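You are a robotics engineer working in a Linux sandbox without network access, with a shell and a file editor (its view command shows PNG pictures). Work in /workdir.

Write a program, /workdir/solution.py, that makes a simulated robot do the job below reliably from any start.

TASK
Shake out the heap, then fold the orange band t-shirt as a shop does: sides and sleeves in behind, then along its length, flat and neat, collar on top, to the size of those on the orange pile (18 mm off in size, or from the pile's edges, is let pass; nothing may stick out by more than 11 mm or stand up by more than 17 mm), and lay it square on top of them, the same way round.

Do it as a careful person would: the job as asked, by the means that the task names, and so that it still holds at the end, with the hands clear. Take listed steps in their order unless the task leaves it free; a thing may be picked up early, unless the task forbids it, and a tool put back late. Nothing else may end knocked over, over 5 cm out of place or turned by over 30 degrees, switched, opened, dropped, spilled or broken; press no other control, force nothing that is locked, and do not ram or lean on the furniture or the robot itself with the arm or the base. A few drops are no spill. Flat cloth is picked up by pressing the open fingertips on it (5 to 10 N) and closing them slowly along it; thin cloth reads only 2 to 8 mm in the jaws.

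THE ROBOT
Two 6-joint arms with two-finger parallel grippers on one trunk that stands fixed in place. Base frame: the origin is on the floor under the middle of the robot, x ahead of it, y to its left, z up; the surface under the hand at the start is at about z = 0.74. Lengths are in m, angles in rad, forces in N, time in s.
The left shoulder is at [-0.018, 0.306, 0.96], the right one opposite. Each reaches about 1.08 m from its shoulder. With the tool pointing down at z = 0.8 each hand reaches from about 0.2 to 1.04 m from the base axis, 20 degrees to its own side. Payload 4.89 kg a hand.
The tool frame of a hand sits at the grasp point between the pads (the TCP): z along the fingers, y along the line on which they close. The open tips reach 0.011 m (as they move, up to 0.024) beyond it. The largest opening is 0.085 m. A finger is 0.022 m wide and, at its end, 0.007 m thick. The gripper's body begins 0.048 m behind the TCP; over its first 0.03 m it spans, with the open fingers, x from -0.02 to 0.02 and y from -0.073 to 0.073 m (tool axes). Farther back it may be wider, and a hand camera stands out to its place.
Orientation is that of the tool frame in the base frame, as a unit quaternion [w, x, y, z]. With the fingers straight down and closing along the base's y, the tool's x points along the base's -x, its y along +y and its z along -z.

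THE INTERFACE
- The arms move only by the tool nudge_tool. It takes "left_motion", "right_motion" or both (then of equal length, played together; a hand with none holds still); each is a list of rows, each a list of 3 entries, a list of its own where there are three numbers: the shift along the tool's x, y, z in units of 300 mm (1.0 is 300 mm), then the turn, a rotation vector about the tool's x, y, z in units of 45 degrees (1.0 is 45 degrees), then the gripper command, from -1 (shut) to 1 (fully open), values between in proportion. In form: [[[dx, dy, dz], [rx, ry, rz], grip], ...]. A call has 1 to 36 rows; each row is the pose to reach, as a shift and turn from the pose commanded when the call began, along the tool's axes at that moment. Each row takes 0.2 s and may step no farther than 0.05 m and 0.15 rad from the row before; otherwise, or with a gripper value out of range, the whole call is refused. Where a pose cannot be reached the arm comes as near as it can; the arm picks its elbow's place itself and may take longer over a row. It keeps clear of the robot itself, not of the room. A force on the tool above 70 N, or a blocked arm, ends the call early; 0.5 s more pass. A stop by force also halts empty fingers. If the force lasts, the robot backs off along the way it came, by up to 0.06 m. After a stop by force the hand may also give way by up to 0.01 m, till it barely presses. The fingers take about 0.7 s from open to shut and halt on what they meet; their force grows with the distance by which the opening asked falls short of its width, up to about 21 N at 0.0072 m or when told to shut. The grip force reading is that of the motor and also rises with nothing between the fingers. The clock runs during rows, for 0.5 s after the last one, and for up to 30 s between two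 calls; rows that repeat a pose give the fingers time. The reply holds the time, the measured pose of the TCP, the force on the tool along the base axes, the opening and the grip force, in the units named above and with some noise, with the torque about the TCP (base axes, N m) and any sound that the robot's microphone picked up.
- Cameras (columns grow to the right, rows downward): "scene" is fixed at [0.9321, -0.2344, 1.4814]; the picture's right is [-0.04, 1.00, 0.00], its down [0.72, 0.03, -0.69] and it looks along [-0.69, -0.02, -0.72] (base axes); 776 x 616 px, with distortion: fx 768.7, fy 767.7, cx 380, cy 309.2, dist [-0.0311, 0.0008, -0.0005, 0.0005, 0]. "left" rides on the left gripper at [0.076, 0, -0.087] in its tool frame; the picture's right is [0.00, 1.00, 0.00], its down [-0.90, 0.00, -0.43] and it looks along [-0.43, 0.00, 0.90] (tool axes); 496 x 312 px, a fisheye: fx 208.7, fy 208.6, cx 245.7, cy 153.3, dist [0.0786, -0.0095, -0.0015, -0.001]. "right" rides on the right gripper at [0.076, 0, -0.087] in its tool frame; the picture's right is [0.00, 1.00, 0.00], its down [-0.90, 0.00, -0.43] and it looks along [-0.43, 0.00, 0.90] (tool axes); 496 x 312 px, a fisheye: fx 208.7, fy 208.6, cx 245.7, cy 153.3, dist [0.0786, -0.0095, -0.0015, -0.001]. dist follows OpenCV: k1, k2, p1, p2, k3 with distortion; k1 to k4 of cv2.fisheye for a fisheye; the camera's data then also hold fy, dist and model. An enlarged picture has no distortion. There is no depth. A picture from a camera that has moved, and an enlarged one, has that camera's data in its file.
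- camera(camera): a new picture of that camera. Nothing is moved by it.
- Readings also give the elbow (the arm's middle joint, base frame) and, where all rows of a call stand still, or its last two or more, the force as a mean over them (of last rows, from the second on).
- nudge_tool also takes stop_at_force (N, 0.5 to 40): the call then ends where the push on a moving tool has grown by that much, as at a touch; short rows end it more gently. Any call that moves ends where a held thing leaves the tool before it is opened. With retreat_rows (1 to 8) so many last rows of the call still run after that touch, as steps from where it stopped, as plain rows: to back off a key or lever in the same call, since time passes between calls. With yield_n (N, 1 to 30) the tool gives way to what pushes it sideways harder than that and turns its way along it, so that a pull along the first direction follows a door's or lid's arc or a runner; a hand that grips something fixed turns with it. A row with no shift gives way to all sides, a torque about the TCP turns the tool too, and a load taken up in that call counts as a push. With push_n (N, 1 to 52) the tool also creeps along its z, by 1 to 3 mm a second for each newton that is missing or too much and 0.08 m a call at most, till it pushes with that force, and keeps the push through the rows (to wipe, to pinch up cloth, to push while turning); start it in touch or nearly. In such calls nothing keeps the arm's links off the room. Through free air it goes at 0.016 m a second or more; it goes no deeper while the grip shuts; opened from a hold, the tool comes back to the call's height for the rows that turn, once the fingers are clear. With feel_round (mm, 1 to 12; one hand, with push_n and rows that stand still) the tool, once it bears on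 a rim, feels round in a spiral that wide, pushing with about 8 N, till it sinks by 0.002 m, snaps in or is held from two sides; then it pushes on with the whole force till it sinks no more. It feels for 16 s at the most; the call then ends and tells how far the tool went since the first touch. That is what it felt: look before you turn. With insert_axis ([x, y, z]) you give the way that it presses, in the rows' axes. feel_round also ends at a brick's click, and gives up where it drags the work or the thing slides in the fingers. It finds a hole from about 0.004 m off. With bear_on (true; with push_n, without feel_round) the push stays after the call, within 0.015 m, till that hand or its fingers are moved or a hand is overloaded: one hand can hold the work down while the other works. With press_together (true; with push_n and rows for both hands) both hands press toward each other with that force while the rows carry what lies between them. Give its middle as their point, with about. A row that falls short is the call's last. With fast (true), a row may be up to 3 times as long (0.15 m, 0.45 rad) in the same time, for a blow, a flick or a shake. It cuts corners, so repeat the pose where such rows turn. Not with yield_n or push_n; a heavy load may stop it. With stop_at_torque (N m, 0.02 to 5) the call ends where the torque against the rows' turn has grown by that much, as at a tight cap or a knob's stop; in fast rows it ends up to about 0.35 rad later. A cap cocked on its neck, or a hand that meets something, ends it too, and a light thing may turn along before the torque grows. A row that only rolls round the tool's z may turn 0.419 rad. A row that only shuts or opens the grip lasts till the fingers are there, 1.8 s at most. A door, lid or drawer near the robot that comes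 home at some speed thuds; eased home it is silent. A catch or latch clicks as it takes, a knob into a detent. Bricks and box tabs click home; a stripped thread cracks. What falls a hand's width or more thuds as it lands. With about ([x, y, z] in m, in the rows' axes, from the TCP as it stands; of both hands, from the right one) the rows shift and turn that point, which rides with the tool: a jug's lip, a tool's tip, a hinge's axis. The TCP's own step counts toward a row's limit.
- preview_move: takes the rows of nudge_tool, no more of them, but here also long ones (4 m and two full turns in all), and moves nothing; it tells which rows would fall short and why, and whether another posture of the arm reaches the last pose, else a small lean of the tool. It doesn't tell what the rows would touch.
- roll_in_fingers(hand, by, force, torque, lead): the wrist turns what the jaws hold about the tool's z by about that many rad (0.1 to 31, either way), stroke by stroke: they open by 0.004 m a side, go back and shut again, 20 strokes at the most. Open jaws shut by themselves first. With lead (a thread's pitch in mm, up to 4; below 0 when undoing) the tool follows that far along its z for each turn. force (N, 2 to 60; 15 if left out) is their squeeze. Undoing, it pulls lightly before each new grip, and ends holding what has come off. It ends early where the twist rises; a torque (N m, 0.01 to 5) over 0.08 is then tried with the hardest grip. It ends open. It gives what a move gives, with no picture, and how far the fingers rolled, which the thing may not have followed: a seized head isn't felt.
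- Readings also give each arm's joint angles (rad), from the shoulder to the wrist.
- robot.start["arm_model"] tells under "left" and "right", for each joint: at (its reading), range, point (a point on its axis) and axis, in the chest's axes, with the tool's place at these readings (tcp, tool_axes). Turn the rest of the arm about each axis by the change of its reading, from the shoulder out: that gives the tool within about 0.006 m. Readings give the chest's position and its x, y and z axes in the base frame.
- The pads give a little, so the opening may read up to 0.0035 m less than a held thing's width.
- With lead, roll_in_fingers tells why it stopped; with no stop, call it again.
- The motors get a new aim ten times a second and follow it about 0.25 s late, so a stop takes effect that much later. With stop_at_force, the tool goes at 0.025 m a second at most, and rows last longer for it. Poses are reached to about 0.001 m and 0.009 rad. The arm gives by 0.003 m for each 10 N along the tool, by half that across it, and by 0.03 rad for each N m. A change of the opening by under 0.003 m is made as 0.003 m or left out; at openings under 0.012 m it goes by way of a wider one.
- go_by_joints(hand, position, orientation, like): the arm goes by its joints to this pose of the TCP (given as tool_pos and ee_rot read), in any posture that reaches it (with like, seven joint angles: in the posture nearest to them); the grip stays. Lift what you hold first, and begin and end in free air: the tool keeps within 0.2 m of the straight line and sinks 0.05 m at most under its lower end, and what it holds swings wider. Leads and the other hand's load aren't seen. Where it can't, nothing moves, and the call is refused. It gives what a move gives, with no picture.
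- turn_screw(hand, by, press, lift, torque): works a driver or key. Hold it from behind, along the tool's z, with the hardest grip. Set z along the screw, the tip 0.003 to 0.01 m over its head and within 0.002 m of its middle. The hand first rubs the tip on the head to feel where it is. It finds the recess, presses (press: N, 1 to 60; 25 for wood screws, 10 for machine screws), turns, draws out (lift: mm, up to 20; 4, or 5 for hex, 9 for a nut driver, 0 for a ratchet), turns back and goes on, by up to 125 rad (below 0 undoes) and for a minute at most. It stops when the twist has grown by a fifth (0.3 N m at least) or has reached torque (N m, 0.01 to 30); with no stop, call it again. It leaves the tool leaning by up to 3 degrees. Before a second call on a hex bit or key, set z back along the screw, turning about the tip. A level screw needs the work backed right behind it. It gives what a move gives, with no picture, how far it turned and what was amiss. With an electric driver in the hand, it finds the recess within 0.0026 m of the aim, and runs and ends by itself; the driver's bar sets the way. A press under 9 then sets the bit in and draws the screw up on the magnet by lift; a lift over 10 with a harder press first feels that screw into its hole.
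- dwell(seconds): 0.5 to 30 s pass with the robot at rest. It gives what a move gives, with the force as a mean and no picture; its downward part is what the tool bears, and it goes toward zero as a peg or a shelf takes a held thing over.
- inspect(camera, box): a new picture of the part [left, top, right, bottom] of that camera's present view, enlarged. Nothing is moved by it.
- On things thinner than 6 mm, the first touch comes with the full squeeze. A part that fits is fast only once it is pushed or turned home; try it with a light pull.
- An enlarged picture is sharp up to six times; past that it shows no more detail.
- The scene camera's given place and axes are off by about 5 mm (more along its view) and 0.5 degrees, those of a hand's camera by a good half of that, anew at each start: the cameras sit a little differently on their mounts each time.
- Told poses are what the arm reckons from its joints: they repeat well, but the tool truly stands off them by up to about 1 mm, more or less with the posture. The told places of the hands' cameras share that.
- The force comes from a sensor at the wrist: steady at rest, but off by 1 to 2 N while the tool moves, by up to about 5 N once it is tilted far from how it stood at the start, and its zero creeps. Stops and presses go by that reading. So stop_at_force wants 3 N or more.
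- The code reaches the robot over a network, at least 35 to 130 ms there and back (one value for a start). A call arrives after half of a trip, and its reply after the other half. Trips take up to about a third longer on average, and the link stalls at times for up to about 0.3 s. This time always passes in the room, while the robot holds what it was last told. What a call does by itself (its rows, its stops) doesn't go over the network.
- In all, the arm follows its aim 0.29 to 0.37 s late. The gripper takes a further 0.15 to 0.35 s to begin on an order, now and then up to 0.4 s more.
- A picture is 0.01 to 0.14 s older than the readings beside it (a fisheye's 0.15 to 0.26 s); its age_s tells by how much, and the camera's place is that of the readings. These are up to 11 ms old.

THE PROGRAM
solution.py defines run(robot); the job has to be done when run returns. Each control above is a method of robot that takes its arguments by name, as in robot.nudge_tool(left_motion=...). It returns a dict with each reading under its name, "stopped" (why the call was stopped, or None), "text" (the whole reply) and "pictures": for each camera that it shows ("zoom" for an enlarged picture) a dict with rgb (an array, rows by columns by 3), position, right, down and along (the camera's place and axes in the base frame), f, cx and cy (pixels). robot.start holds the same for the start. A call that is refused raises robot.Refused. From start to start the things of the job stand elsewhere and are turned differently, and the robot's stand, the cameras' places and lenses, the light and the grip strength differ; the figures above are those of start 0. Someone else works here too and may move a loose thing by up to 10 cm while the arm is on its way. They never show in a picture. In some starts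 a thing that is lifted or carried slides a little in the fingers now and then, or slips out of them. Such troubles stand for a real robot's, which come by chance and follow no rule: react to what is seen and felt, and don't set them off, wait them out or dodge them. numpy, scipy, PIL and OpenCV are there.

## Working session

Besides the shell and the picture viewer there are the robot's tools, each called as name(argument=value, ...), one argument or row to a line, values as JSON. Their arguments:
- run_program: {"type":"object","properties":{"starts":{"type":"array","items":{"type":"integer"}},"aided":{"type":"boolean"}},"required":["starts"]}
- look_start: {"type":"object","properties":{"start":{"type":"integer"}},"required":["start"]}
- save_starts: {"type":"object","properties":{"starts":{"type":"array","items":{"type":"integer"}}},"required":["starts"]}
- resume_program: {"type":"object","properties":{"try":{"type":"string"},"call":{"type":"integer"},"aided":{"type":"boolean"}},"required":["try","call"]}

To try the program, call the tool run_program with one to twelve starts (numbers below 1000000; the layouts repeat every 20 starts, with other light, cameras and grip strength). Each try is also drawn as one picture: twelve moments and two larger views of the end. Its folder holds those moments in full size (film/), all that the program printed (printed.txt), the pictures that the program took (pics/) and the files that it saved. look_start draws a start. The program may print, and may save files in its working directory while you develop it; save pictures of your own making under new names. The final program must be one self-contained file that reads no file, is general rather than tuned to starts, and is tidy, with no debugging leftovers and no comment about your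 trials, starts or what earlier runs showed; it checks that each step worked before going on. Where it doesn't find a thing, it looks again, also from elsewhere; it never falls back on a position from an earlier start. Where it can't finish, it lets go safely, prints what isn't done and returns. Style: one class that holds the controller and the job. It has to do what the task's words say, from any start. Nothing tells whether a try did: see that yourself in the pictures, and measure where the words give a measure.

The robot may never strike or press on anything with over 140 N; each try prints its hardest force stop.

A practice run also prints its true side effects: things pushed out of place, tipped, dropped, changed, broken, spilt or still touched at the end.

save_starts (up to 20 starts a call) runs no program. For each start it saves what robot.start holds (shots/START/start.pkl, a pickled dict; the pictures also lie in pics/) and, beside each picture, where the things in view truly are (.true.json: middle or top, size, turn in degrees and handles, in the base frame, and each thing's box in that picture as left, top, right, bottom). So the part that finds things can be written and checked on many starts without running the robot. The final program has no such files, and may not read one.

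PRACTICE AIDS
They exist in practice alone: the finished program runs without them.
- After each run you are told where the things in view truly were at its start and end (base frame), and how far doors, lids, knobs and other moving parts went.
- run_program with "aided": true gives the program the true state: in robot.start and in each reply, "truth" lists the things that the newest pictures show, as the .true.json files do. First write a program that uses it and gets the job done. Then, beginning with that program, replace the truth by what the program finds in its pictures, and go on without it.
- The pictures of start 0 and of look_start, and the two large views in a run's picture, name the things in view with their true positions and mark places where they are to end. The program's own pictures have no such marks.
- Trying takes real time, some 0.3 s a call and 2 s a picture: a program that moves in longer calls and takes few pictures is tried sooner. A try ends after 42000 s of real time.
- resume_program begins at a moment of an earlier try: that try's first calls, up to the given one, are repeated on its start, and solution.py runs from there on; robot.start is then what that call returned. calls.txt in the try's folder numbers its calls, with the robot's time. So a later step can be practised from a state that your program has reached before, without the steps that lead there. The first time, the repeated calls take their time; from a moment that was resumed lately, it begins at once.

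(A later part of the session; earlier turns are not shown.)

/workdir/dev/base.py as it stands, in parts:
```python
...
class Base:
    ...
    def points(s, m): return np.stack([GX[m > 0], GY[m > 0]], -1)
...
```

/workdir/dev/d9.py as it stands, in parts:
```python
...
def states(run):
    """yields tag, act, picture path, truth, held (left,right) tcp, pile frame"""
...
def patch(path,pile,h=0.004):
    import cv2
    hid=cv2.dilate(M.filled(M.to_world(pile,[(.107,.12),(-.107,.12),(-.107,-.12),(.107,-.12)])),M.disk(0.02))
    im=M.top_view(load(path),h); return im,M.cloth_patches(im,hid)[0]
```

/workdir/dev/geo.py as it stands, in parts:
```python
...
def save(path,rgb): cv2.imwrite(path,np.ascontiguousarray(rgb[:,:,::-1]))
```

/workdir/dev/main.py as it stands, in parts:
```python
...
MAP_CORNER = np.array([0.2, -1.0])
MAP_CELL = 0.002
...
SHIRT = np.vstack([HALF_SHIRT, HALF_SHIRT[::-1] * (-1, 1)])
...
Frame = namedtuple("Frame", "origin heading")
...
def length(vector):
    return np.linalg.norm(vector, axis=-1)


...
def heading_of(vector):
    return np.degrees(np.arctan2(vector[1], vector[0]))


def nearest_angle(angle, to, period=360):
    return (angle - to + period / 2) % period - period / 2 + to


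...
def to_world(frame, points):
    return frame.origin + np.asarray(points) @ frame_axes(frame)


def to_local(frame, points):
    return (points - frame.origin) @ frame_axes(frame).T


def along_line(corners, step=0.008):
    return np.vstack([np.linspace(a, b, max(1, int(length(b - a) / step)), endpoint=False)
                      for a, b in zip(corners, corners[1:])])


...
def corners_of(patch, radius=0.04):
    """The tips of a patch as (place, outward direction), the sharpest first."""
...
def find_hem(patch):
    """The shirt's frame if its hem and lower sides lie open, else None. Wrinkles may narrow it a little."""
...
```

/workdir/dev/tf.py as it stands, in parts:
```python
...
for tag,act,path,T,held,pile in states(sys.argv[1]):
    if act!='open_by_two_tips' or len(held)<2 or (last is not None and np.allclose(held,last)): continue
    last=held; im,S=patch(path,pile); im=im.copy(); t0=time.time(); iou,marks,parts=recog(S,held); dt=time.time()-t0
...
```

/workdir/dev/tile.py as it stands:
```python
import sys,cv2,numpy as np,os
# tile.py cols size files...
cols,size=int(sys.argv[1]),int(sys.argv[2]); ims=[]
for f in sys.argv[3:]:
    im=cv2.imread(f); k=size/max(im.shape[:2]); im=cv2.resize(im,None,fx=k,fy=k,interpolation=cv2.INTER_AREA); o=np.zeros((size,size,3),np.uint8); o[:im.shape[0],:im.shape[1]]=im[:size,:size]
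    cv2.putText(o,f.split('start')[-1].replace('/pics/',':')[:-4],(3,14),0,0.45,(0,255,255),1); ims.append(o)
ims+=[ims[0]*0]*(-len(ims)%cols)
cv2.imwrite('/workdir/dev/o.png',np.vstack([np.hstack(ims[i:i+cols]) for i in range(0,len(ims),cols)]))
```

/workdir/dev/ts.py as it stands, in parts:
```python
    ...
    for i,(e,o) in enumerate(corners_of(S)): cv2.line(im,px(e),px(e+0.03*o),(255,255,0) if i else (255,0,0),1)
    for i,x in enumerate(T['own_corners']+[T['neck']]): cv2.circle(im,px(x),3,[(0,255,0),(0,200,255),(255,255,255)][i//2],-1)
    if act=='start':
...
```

View /workdir/dev/o.png

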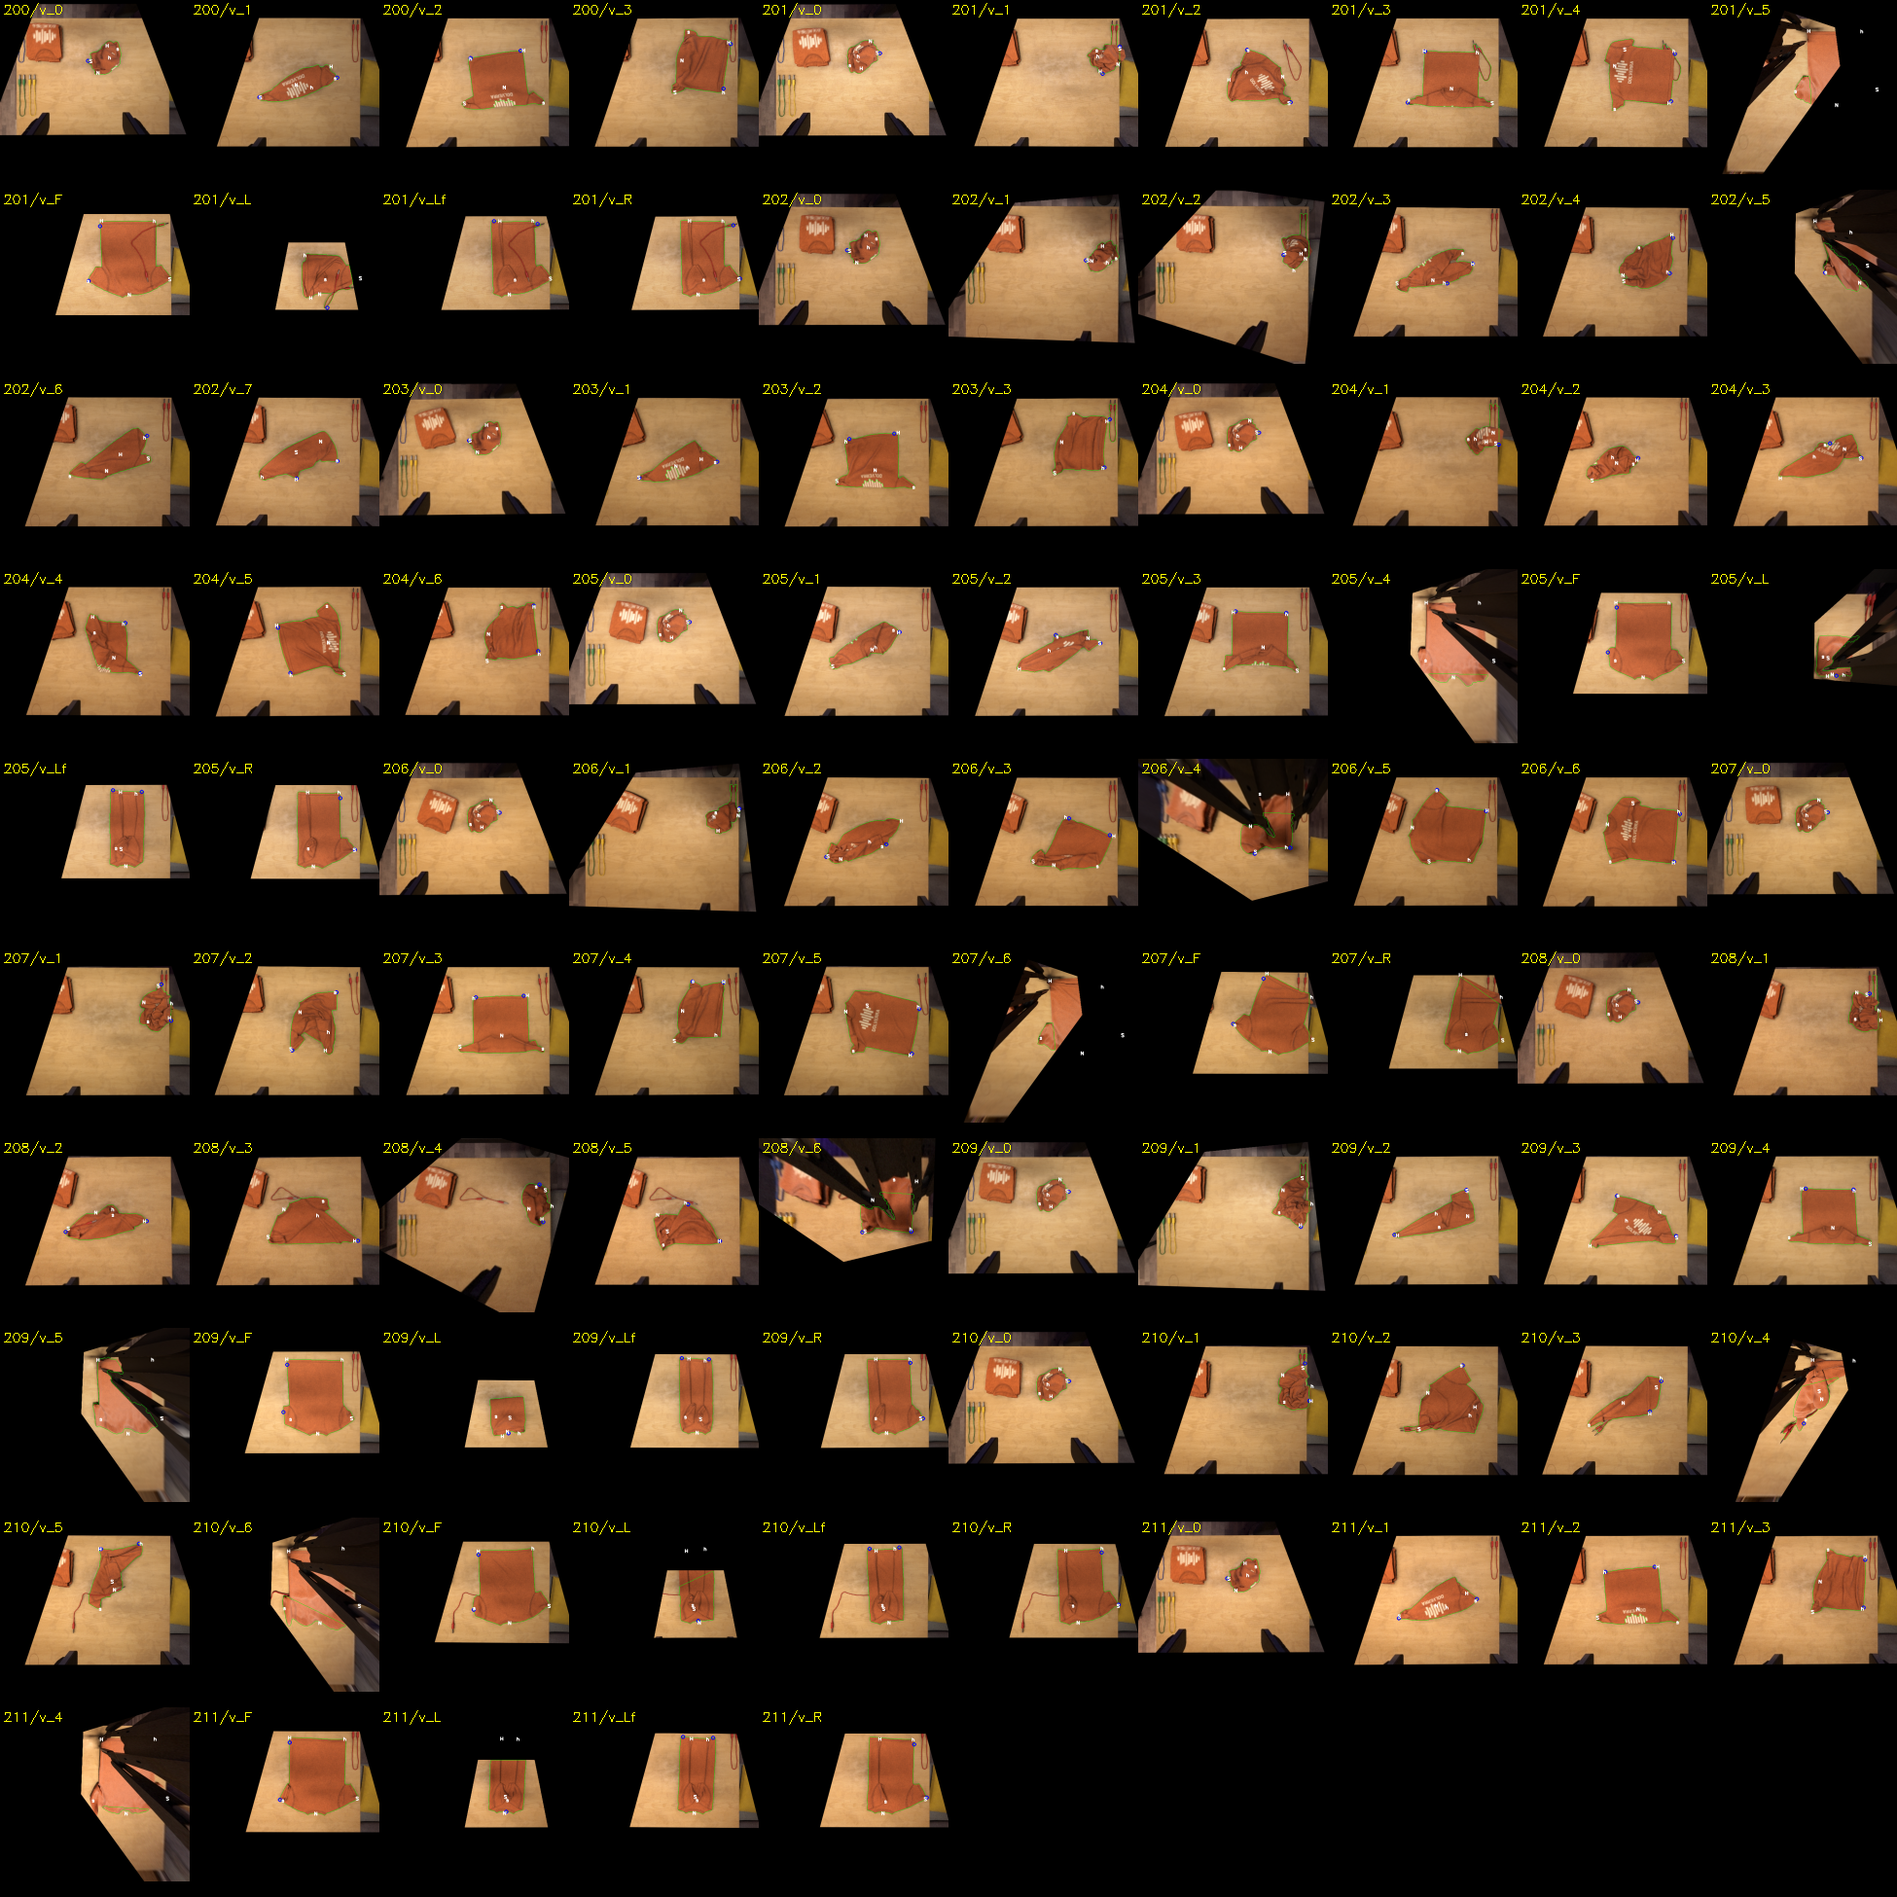

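```bash
cd /workdir && cat > dev/th.py <<'EOF'
import sys,cv2,numpy as np; sys.path.insert(0,'/workdir/dev')
from d9 import *; from main import *; from geo import save
def px(p): return tuple(int(v) for v in ((np.asarray(p[:2])-MAP_CORNER)/MAP_CELL)[::-1])
out=[]
for tag,act,path,T,held,pile in states(sys.argv[1]):
    if not tag.endswith(':0'): continue
    im,S=patch(path,pile,float(sys.argv[2])); im=im.copy(); c=px(S.points.mean(0)); k=2
    im=cv2.resize(im[c[1]-80:c[1]+80,c[0]-80:c[0]+80],None,fx=k,fy=k,interpolation=cv2.INTER_CUBIC); q=lambda p:tuple(((np.array(px(p))-c+80)*k).tolist())
    cv2.polylines(im,[np.array([q(x) for x in S.rim])],True,(255,255,255),1)
    for r,col in ((0.04,(0,255,0)),(0.025,(0,255,255)),(0.016,(255,0,255))): cv2.circle(im,q(corners_of(S,r)[0][0]),int(r*300),col,1)
    for i,p in enumerate(T['own_corners']+[T['neck']]): cv2.putText(im,'HhSsN'[i]+str(int(1000*(p[2]-0.74))),tuple(np.add(q(p),(-5,5)).tolist()),0,0.4,(255,255,255),1)
    cv2.putText(im,tag,(3,12),0,0.42,(255,255,0),1); out.append(im)
out+=[out[0]*0]*(-len(out)%6); save('/workdir/dev/o.png',np.vstack([np.hstack(out[i:i+6]) for i in range(0,len(out),6)]))
EOF
python3 dev/th.py 009 0.004
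```

```text
(no output)
```

View /workdir/dev/o.png

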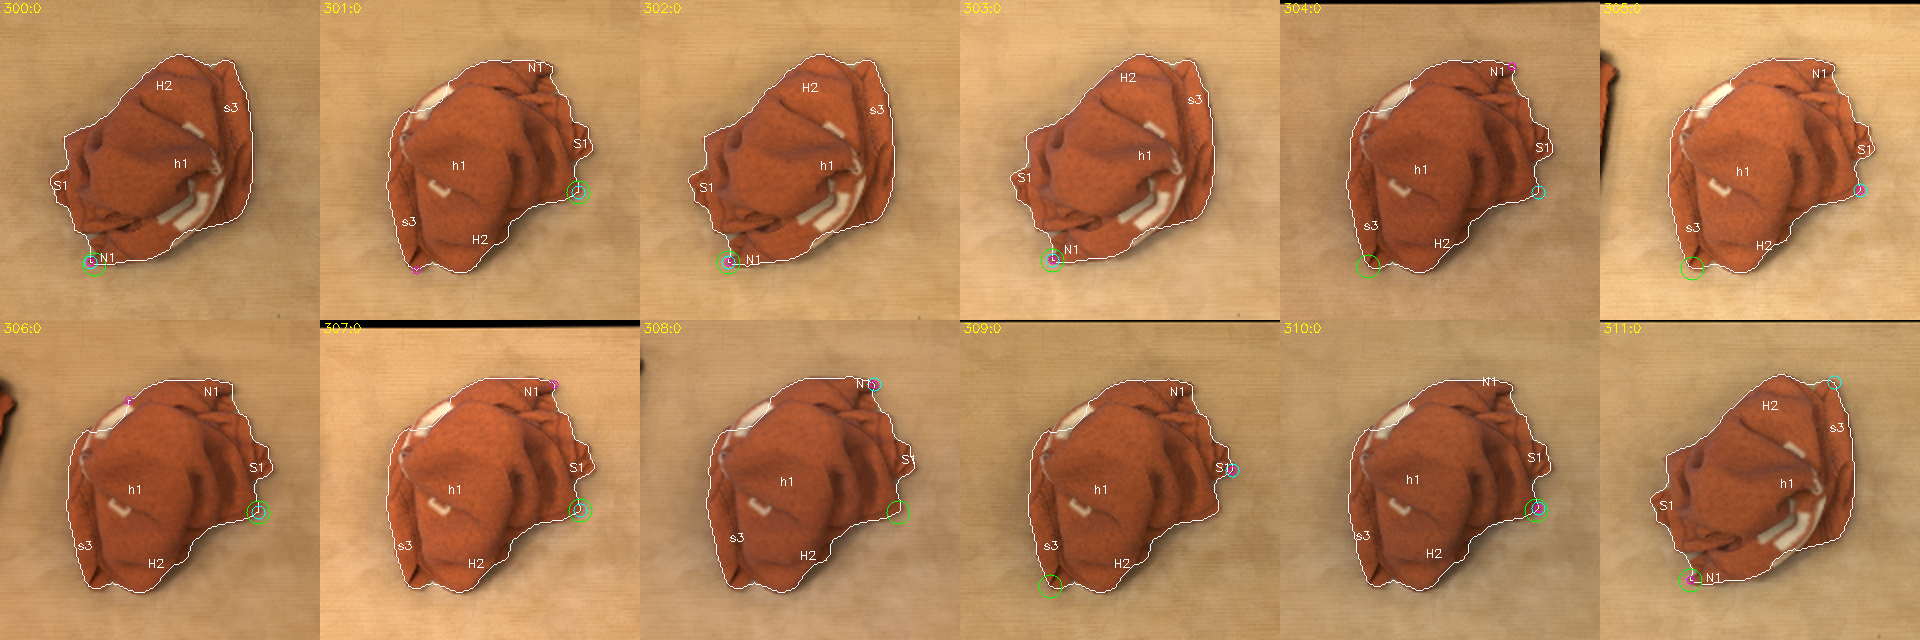

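```bash
cd /workdir && cat > dev/th.py <<'EOF'
import sys,cv2,numpy as np; sys.path.insert(0,'/workdir/dev')
from d9 import *; from main import *; from geo import save
def loose_end(patch,k=14,far=30):
    rim=patch.rim; ring=lambda n:np.roll(rim,n,0)
    a,b=rim-ring(k),ring(-k)-rim
    bend=-np.arctan2(a[:,0]*b[:,1]-a[:,1]*b[:,0],(a*b).sum(1)); bend*=np.sign(bend.sum())
    notch=[np.min([np.roll(bend,s*n) for n in range(far)],0) for s in (1,-1)]
    score=np.minimum(bend,-2*np.maximum(*notch))
    return score
for tag,act,path,T,held,pile in states(sys.argv[1]):
    if not tag.endswith(':0'): continue
    im,S=patch(path,pile,0.004); d=length(S.rim-T['own_corners'][2][:2]); r=[]
    for k,far in ((5,16),(6,18),(7,20),(8,22),(10,25)):
        sc=loose_end(S,k,far); r.append((round(d[np.argmax(sc)],3),round(sc[d<0.03].max(),2),round(sc[d>0.04].max(),2)))
    print(tag,np.array(r).tolist())
EOF
python3 dev/th.py 009
```

```text
300:0 [[0.049, 0.92, 0.99], [0.01, 1.13, 0.94], [0.01, 1.33, 0.7], [0.009, 1.31, 0.74], [0.01, 0.99, 0.86]]
301:0 [[0.014, 0.92, 0.81], [0.016, 1.13, 0.82], [0.016, 1.23, 0.75], [0.016, 1.17, 0.87], [0.014, 1.14, 0.87]]
302:0 [[0.016, 1.18, 0.95], [0.017, 1.32, 0.94], [0.018, 1.34, 0.91], [0.018, 1.23, 0.71], [0.017, 0.85, 0.7]]
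303:0 [[0.013, 1.18, 0.95], [0.012, 1.32, 0.94], [0.012, 1.34, 0.91], [0.012, 1.23, 0.8], [0.009, 0.85, 0.77]]
304:0 [[0.05, 0.81, 0.83], [0.012, 1.13, 0.73], [0.013, 1.33, 0.75], [0.013, 1.26, 0.87], [0.012, 1.11, 1.02]]
305:0 [[0.012, 0.92, 0.83], [0.012, 1.14, 0.93], [0.012, 1.33, 0.89], [0.012, 1.37, 0.87], [0.012, 1.2, 0.96]]
306:0 [[0.018, 0.92, 0.73], [0.018, 1.29, 0.79], [0.018, 1.33, 0.75], [0.018, 1.26, 0.87], [0.018, 1.18, 1.06]]
307:0 [[0.02, 0.92, 0.83], [0.02, 1.3, 0.64], [0.02, 1.28, 0.75], [0.02, 1.37, 0.97], [0.02, 1.12, 0.88]]
308:0 [[0.009, 0.92, 0.81], [0.012, 1.29, 0.93], [0.012, 1.23, 0.89], [0.012, 1.17, 0.87], [0.009, 1.14, 0.87]]
309:0 [[0.012, 1.02, 0.73], [0.012, 1.29, 0.82], [0.012, 1.33, 0.89], [0.012, 1.26, 1.04], [0.012, 1.18, 1.02]]
310:0 [[0.041, 0.77, 0.83], [0.021, 1.06, 0.73], [0.021, 1.26, 0.75], [0.022, 1.26, 0.8], [0.022, 1.06, 0.87]]
311:0 [[0.014, 1.08, 0.95], [0.015, 1.3, 0.82], [0.015, 1.2, 0.68], [0.015, 1.23, 0.62], [0.053, 0.7, 0.86]]
```

```bash
cd /workdir && cat > dev/tf2.py <<'EOF'
import sys,time,cv2,numpy as np; sys.path.insert(0,'/workdir/dev')
from d9 import *; from main import *; from geo import save
def open_corners(patch, held, DS=0.92):
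    middle = np.mean(held, 0)
    frame = Frame(middle, nearest_angle(heading_of(held[0] - held[1]) + 90, heading_of(patch.points.mean(0) - middle), 180))
    u, v = to_local(frame, patch.rim).T
    low, high = u[v < 0.05].min(initial=0), u[v < 0.05].max(initial=0)
    frame = frame._replace(origin=to_world(frame, ((low + high) / 2, 0)))
    def drawn(*shapes):
        mask = np.zeros((100, 140), np.uint8)
        for shape in shapes:
            cv2.fillPoly(mask, [np.round((shape + (0.35, 0)) / 0.005).astype(np.int32)], 1)
        return mask
    seen, best, flat = drawn(to_local(frame, patch.rim)), 0.0, None
    ring = along_line(np.vstack([SHIRT, SHIRT[:1]]), 0.02)
    for a in ring[ring[:, 0] >= 0]:
        for b in ring[np.abs(length(ring - a) - (high - low) + 0.025) < 0.05]:
            shape = to_local(Frame((a + b) / 2, heading_of(a - b) - 90), SHIRT) * ((high - low) / length(a - b), DS)
            mask = drawn(shape, shape * (1, -1))
            overlap = np.sum(mask & seen) / np.sum(mask | seen)
            if overlap > best:
                best, flat = overlap, shape
    if flat is None: return 0, {}, []
    tips = corners_of(patch); found = {}
    for name, marks in (("hem", flat[[0, -1]]), ("sleeves", flat[[3, -4]])):
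        found[name] = []
        for u, v in marks:
            place = to_world(frame, (u, abs(v)))
            tip = min(tips, key=lambda tip: length(tip[0] - place))
            covered = cv2.pointPolygonTest(flat.astype(np.float32), (u, -v), True) if abs(v) > 0.04 else -1
            found[name].append((place, tip[0], covered))
    return best, found, [to_world(frame, flat), to_world(frame, flat * (1, -1))]
def px(p): return tuple(int(v) for v in ((np.asarray(p[:2])-MAP_CORNER)/MAP_CELL)[::-1])
out=[]; last=None
for tag,act,path,T,held,pile in states(sys.argv[1]):
    if act!='open_by_two_tips' or len(held)<2 or (last is not None and np.allclose(held,last)): continue
    last=held; im,S=patch(path,pile); im=im.copy(); t0=time.time(); iou,found,parts=open_corners(S,held); dt=time.time()-t0
    K=np.array(T['own_corners'])[:,:2]; s=f'{tag:7} {iou:.2f}'
    for n,m in found.items():
        ok=all(length(p-t)<0.07 and c<-0.01 for p,t,c in m) and length(m[0][1]-m[1][1])>0.18
        if ok: s+=f' {n} '+' '.join(f"[snap {1000*length(p-t):.0f} cov {1000*c:.0f} err {1000*length(K[:2] -t if n=='hem' else K[2:]-t).min():.0f}]" for p,t,c in m)+f' d{length(m[0][1]-m[1][1]):.2f}'
    print(s, 'HEM' if find_hem(S) else '')
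print(dt)
EOF
python3 dev/tf2.py 009
```

```text
300:2   0.96 hem [snap 25 cov -134 err 46] [snap 9 cov -1000 err 10] d0.31 
300:3   0.91 
300:4   0.58 
300:7   0.94 sleeves [snap 24 cov -1000 err 13] [snap 28 cov -172 err 30] d0.51 
300:8   0.93 hem [snap 20 cov -113 err 28] [snap 32 cov -1000 err 4] d0.30 
300:9   0.64 
300:11  0.94 sleeves [snap 10 cov -164 err 5] [snap 3 cov -1000 err 15] d0.53 
301:2   0.85 
301:3   0.94 hem [snap 42 cov -1000 err 35] [snap 11 cov -139 err 10] d0.33 HEM
301:4   0.89 
301:5   0.92 hem [snap 18 cov -228 err 6] [snap 29 cov -228 err 15] d0.33 sleeves [snap 18 cov -1000 err 28] [snap 26 cov -1000 err 23] d0.52 HEM
302:2   0.94 hem [snap 15 cov -109 err 16] [snap 1 cov -1000 err 20] d0.32 
302:4   0.94 hem [snap 13 cov -137 err 30] [snap 10 cov -1000 err 26] d0.34 
302:6   0.91 hem [snap 16 cov -109 err 27] [snap 37 cov -1000 err 28] d0.35 
302:8   0.90 hem [snap 7 cov -137 err 30] [snap 21 cov -1000 err 29] d0.34 
302:11  0.93 sleeves [snap 62 cov -30 err 162] [snap 30 cov -62 err 40] d0.33 
303:2   0.89 hem [snap 22 cov -118 err 6] [snap 30 cov -1000 err 5] d0.27 
303:3   0.92 sleeves [snap 56 cov -1000 err 11] [snap 20 cov -136 err 12] d0.52 
303:4   0.65 
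303:6   0.89 
303:7   0.90 hem [snap 5 cov -89 err 12] [snap 32 cov -1000 err 13] d0.31 
303:8   0.61 
303:11  0.87 sleeves [snap 15 cov -126 err 11] [snap 60 cov -1000 err 14] d0.52 
304:2   0.90 hem [snap 19 cov -171 err 1] [snap 17 cov -182 err 3] d0.33 sleeves [snap 29 cov -52 err 17] [snap 6 cov -1000 err 12] d0.53 HEM
305:3   0.84 
305:4   0.94 hem [snap 24 cov -1000 err 8] [snap 3 cov -134 err 12] d0.33 
305:6   0.93 hem [snap 42 cov -1000 err 13] [snap 4 cov -140 err 9] d0.32 
305:8   0.96 hem [snap 8 cov -1000 err 10] [snap 4 cov -108 err 8] d0.33 
305:10  0.94 hem [snap 23 cov -1000 err 6] [snap 20 cov -142 err 4] d0.30 
305:11  0.89 sleeves [snap 15 cov -127 err 12] [snap 36 cov -1000 err 4] d0.51 
305:13  0.90 sleeves [snap 3 cov -106 err 16] [snap 62 cov -31 err 6] d0.51 
306:2   0.90 
306:3   0.90 hem [snap 23 cov -1000 err 10] [snap 21 cov -133 err 6] d0.32 
306:4   0.90 
306:6   0.76 
306:7   0.88 
306:8   0.71 
307:2   0.86 
307:3   0.94 hem [snap 21 cov -1000 err 20] [snap 22 cov -133 err 7] d0.33 HEM
307:4   0.93 
307:5   0.63 
307:6   0.48 
307:7   0.49 
307:9   0.90 hem [snap 2 cov -1000 err 14] [snap 11 cov -81 err 5] d0.32 
307:10  0.90 sleeves [snap 7 cov -145 err 6] [snap 31 cov -1000 err 17] d0.52 
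308:10  0.92 hem [snap 4 cov -91 err 1] [snap 44 cov -19 err 13] d0.33 HEM
308:14  0.91 
309:2   0.92 
309:3   0.95 hem [snap 31 cov -1000 err 14] [snap 6 cov -139 err 7] d0.32 
309:4   0.85 sleeves [snap 16 cov -100 err 14] [snap 63 cov -35 err 1] d0.52 
309:12  0.90 
309:13  0.76 
311:3   0.87 hem [snap 9 cov -33 err 144] [snap 57 cov -1000 err 129] d0.34 
311:4   0.93 
311:5   0.86 sleeves [snap 29 cov -1000 err 1] [snap 39 cov -145 err 10] d0.44 
311:7   0.93 
311:8   0.90 hem [snap 7 cov -197 err 5] [snap 27 cov -192 err 8] d0.34 HEM
0.08203792572021484
```

```bash
cd /workdir && sed -i "s/        if ok: s+=/        if tag in '300:3 301:4 303:6 306:4 307:4 308:14 311:7 309:12 301:2 306:7 311:4'.split(): s+=/" dev/tf2.py && python3 dev/tf2.py 009 | grep snap; python3 dev/tile.py 6 320 runs/009_start300/v_3.png runs/009_start301/v_4.png runs/009_start303/v_6.png runs/009_start306/v_4.png runs/009_start307/v_4.png runs/009_start311/v_7.png
```

```text
300:3   0.91 hem [snap 112 cov 57 err 123] [snap 6 cov -1000 err 6] d0.34 sleeves [snap 76 cov -27 err 12] [snap 3 cov -109 err 16] d0.51 
301:2   0.85 hem [snap 110 cov -86 err 9] [snap 77 cov 10 err 299] d0.30 sleeves [snap 81 cov -101 err 312] [snap 19 cov -1000 err 248] d0.50 
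301:4   0.89 hem [snap 56 cov -1000 err 33] [snap 120 cov 21 err 169] d0.45 sleeves [snap 8 cov -99 err 7] [snap 72 cov -34 err 12] d0.51 
303:6   0.89 hem [snap 132 cov 71 err 185] [snap 5 cov -1000 err 9] d0.38 sleeves [snap 91 cov -1000 err 14] [snap 37 cov -130 err 16] d0.53 
306:4   0.90 hem [snap 26 cov -1000 err 13] [snap 114 cov 39 err 132] d0.31 sleeves [snap 11 cov -104 err 5] [snap 76 cov -30 err 16] d0.50 
306:7   0.88 hem [snap 72 cov 7 err 110] [snap 49 cov -1000 err 104] d0.35 sleeves [snap 76 cov -39 err 186] [snap 51 cov -76 err 172] d0.46 
307:4   0.93 hem [snap 18 cov -1000 err 18] [snap 117 cov 39 err 140] d0.31 sleeves [snap 9 cov -104 err 9] [snap 77 cov -30 err 10] d0.51 
308:14  0.91 hem [snap 105 cov 71 err 91] [snap 16 cov -1000 err 15] d0.32 sleeves [snap 72 cov -1000 err 17] [snap 45 cov -131 err 56] d0.49 
309:12  0.90 hem [snap 61 cov -56 err 93] [snap 114 cov 25 err 176] d0.32 sleeves [snap 38 cov -126 err 12] [snap 107 cov -15 err 9] d0.48 
311:4   0.93 hem [snap 113 cov -11 err 112] [snap 47 cov -92 err 36] d0.22 sleeves [snap 66 cov 44 err 9] [snap 3 cov -69 err 9] d0.00 
311:7   0.93 hem [snap 99 cov 57 err 116] [snap 3 cov -1000 err 5] d0.32 sleeves [snap 76 cov -27 err 9] [snap 30 cov -108 err 17] d0.49 
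```

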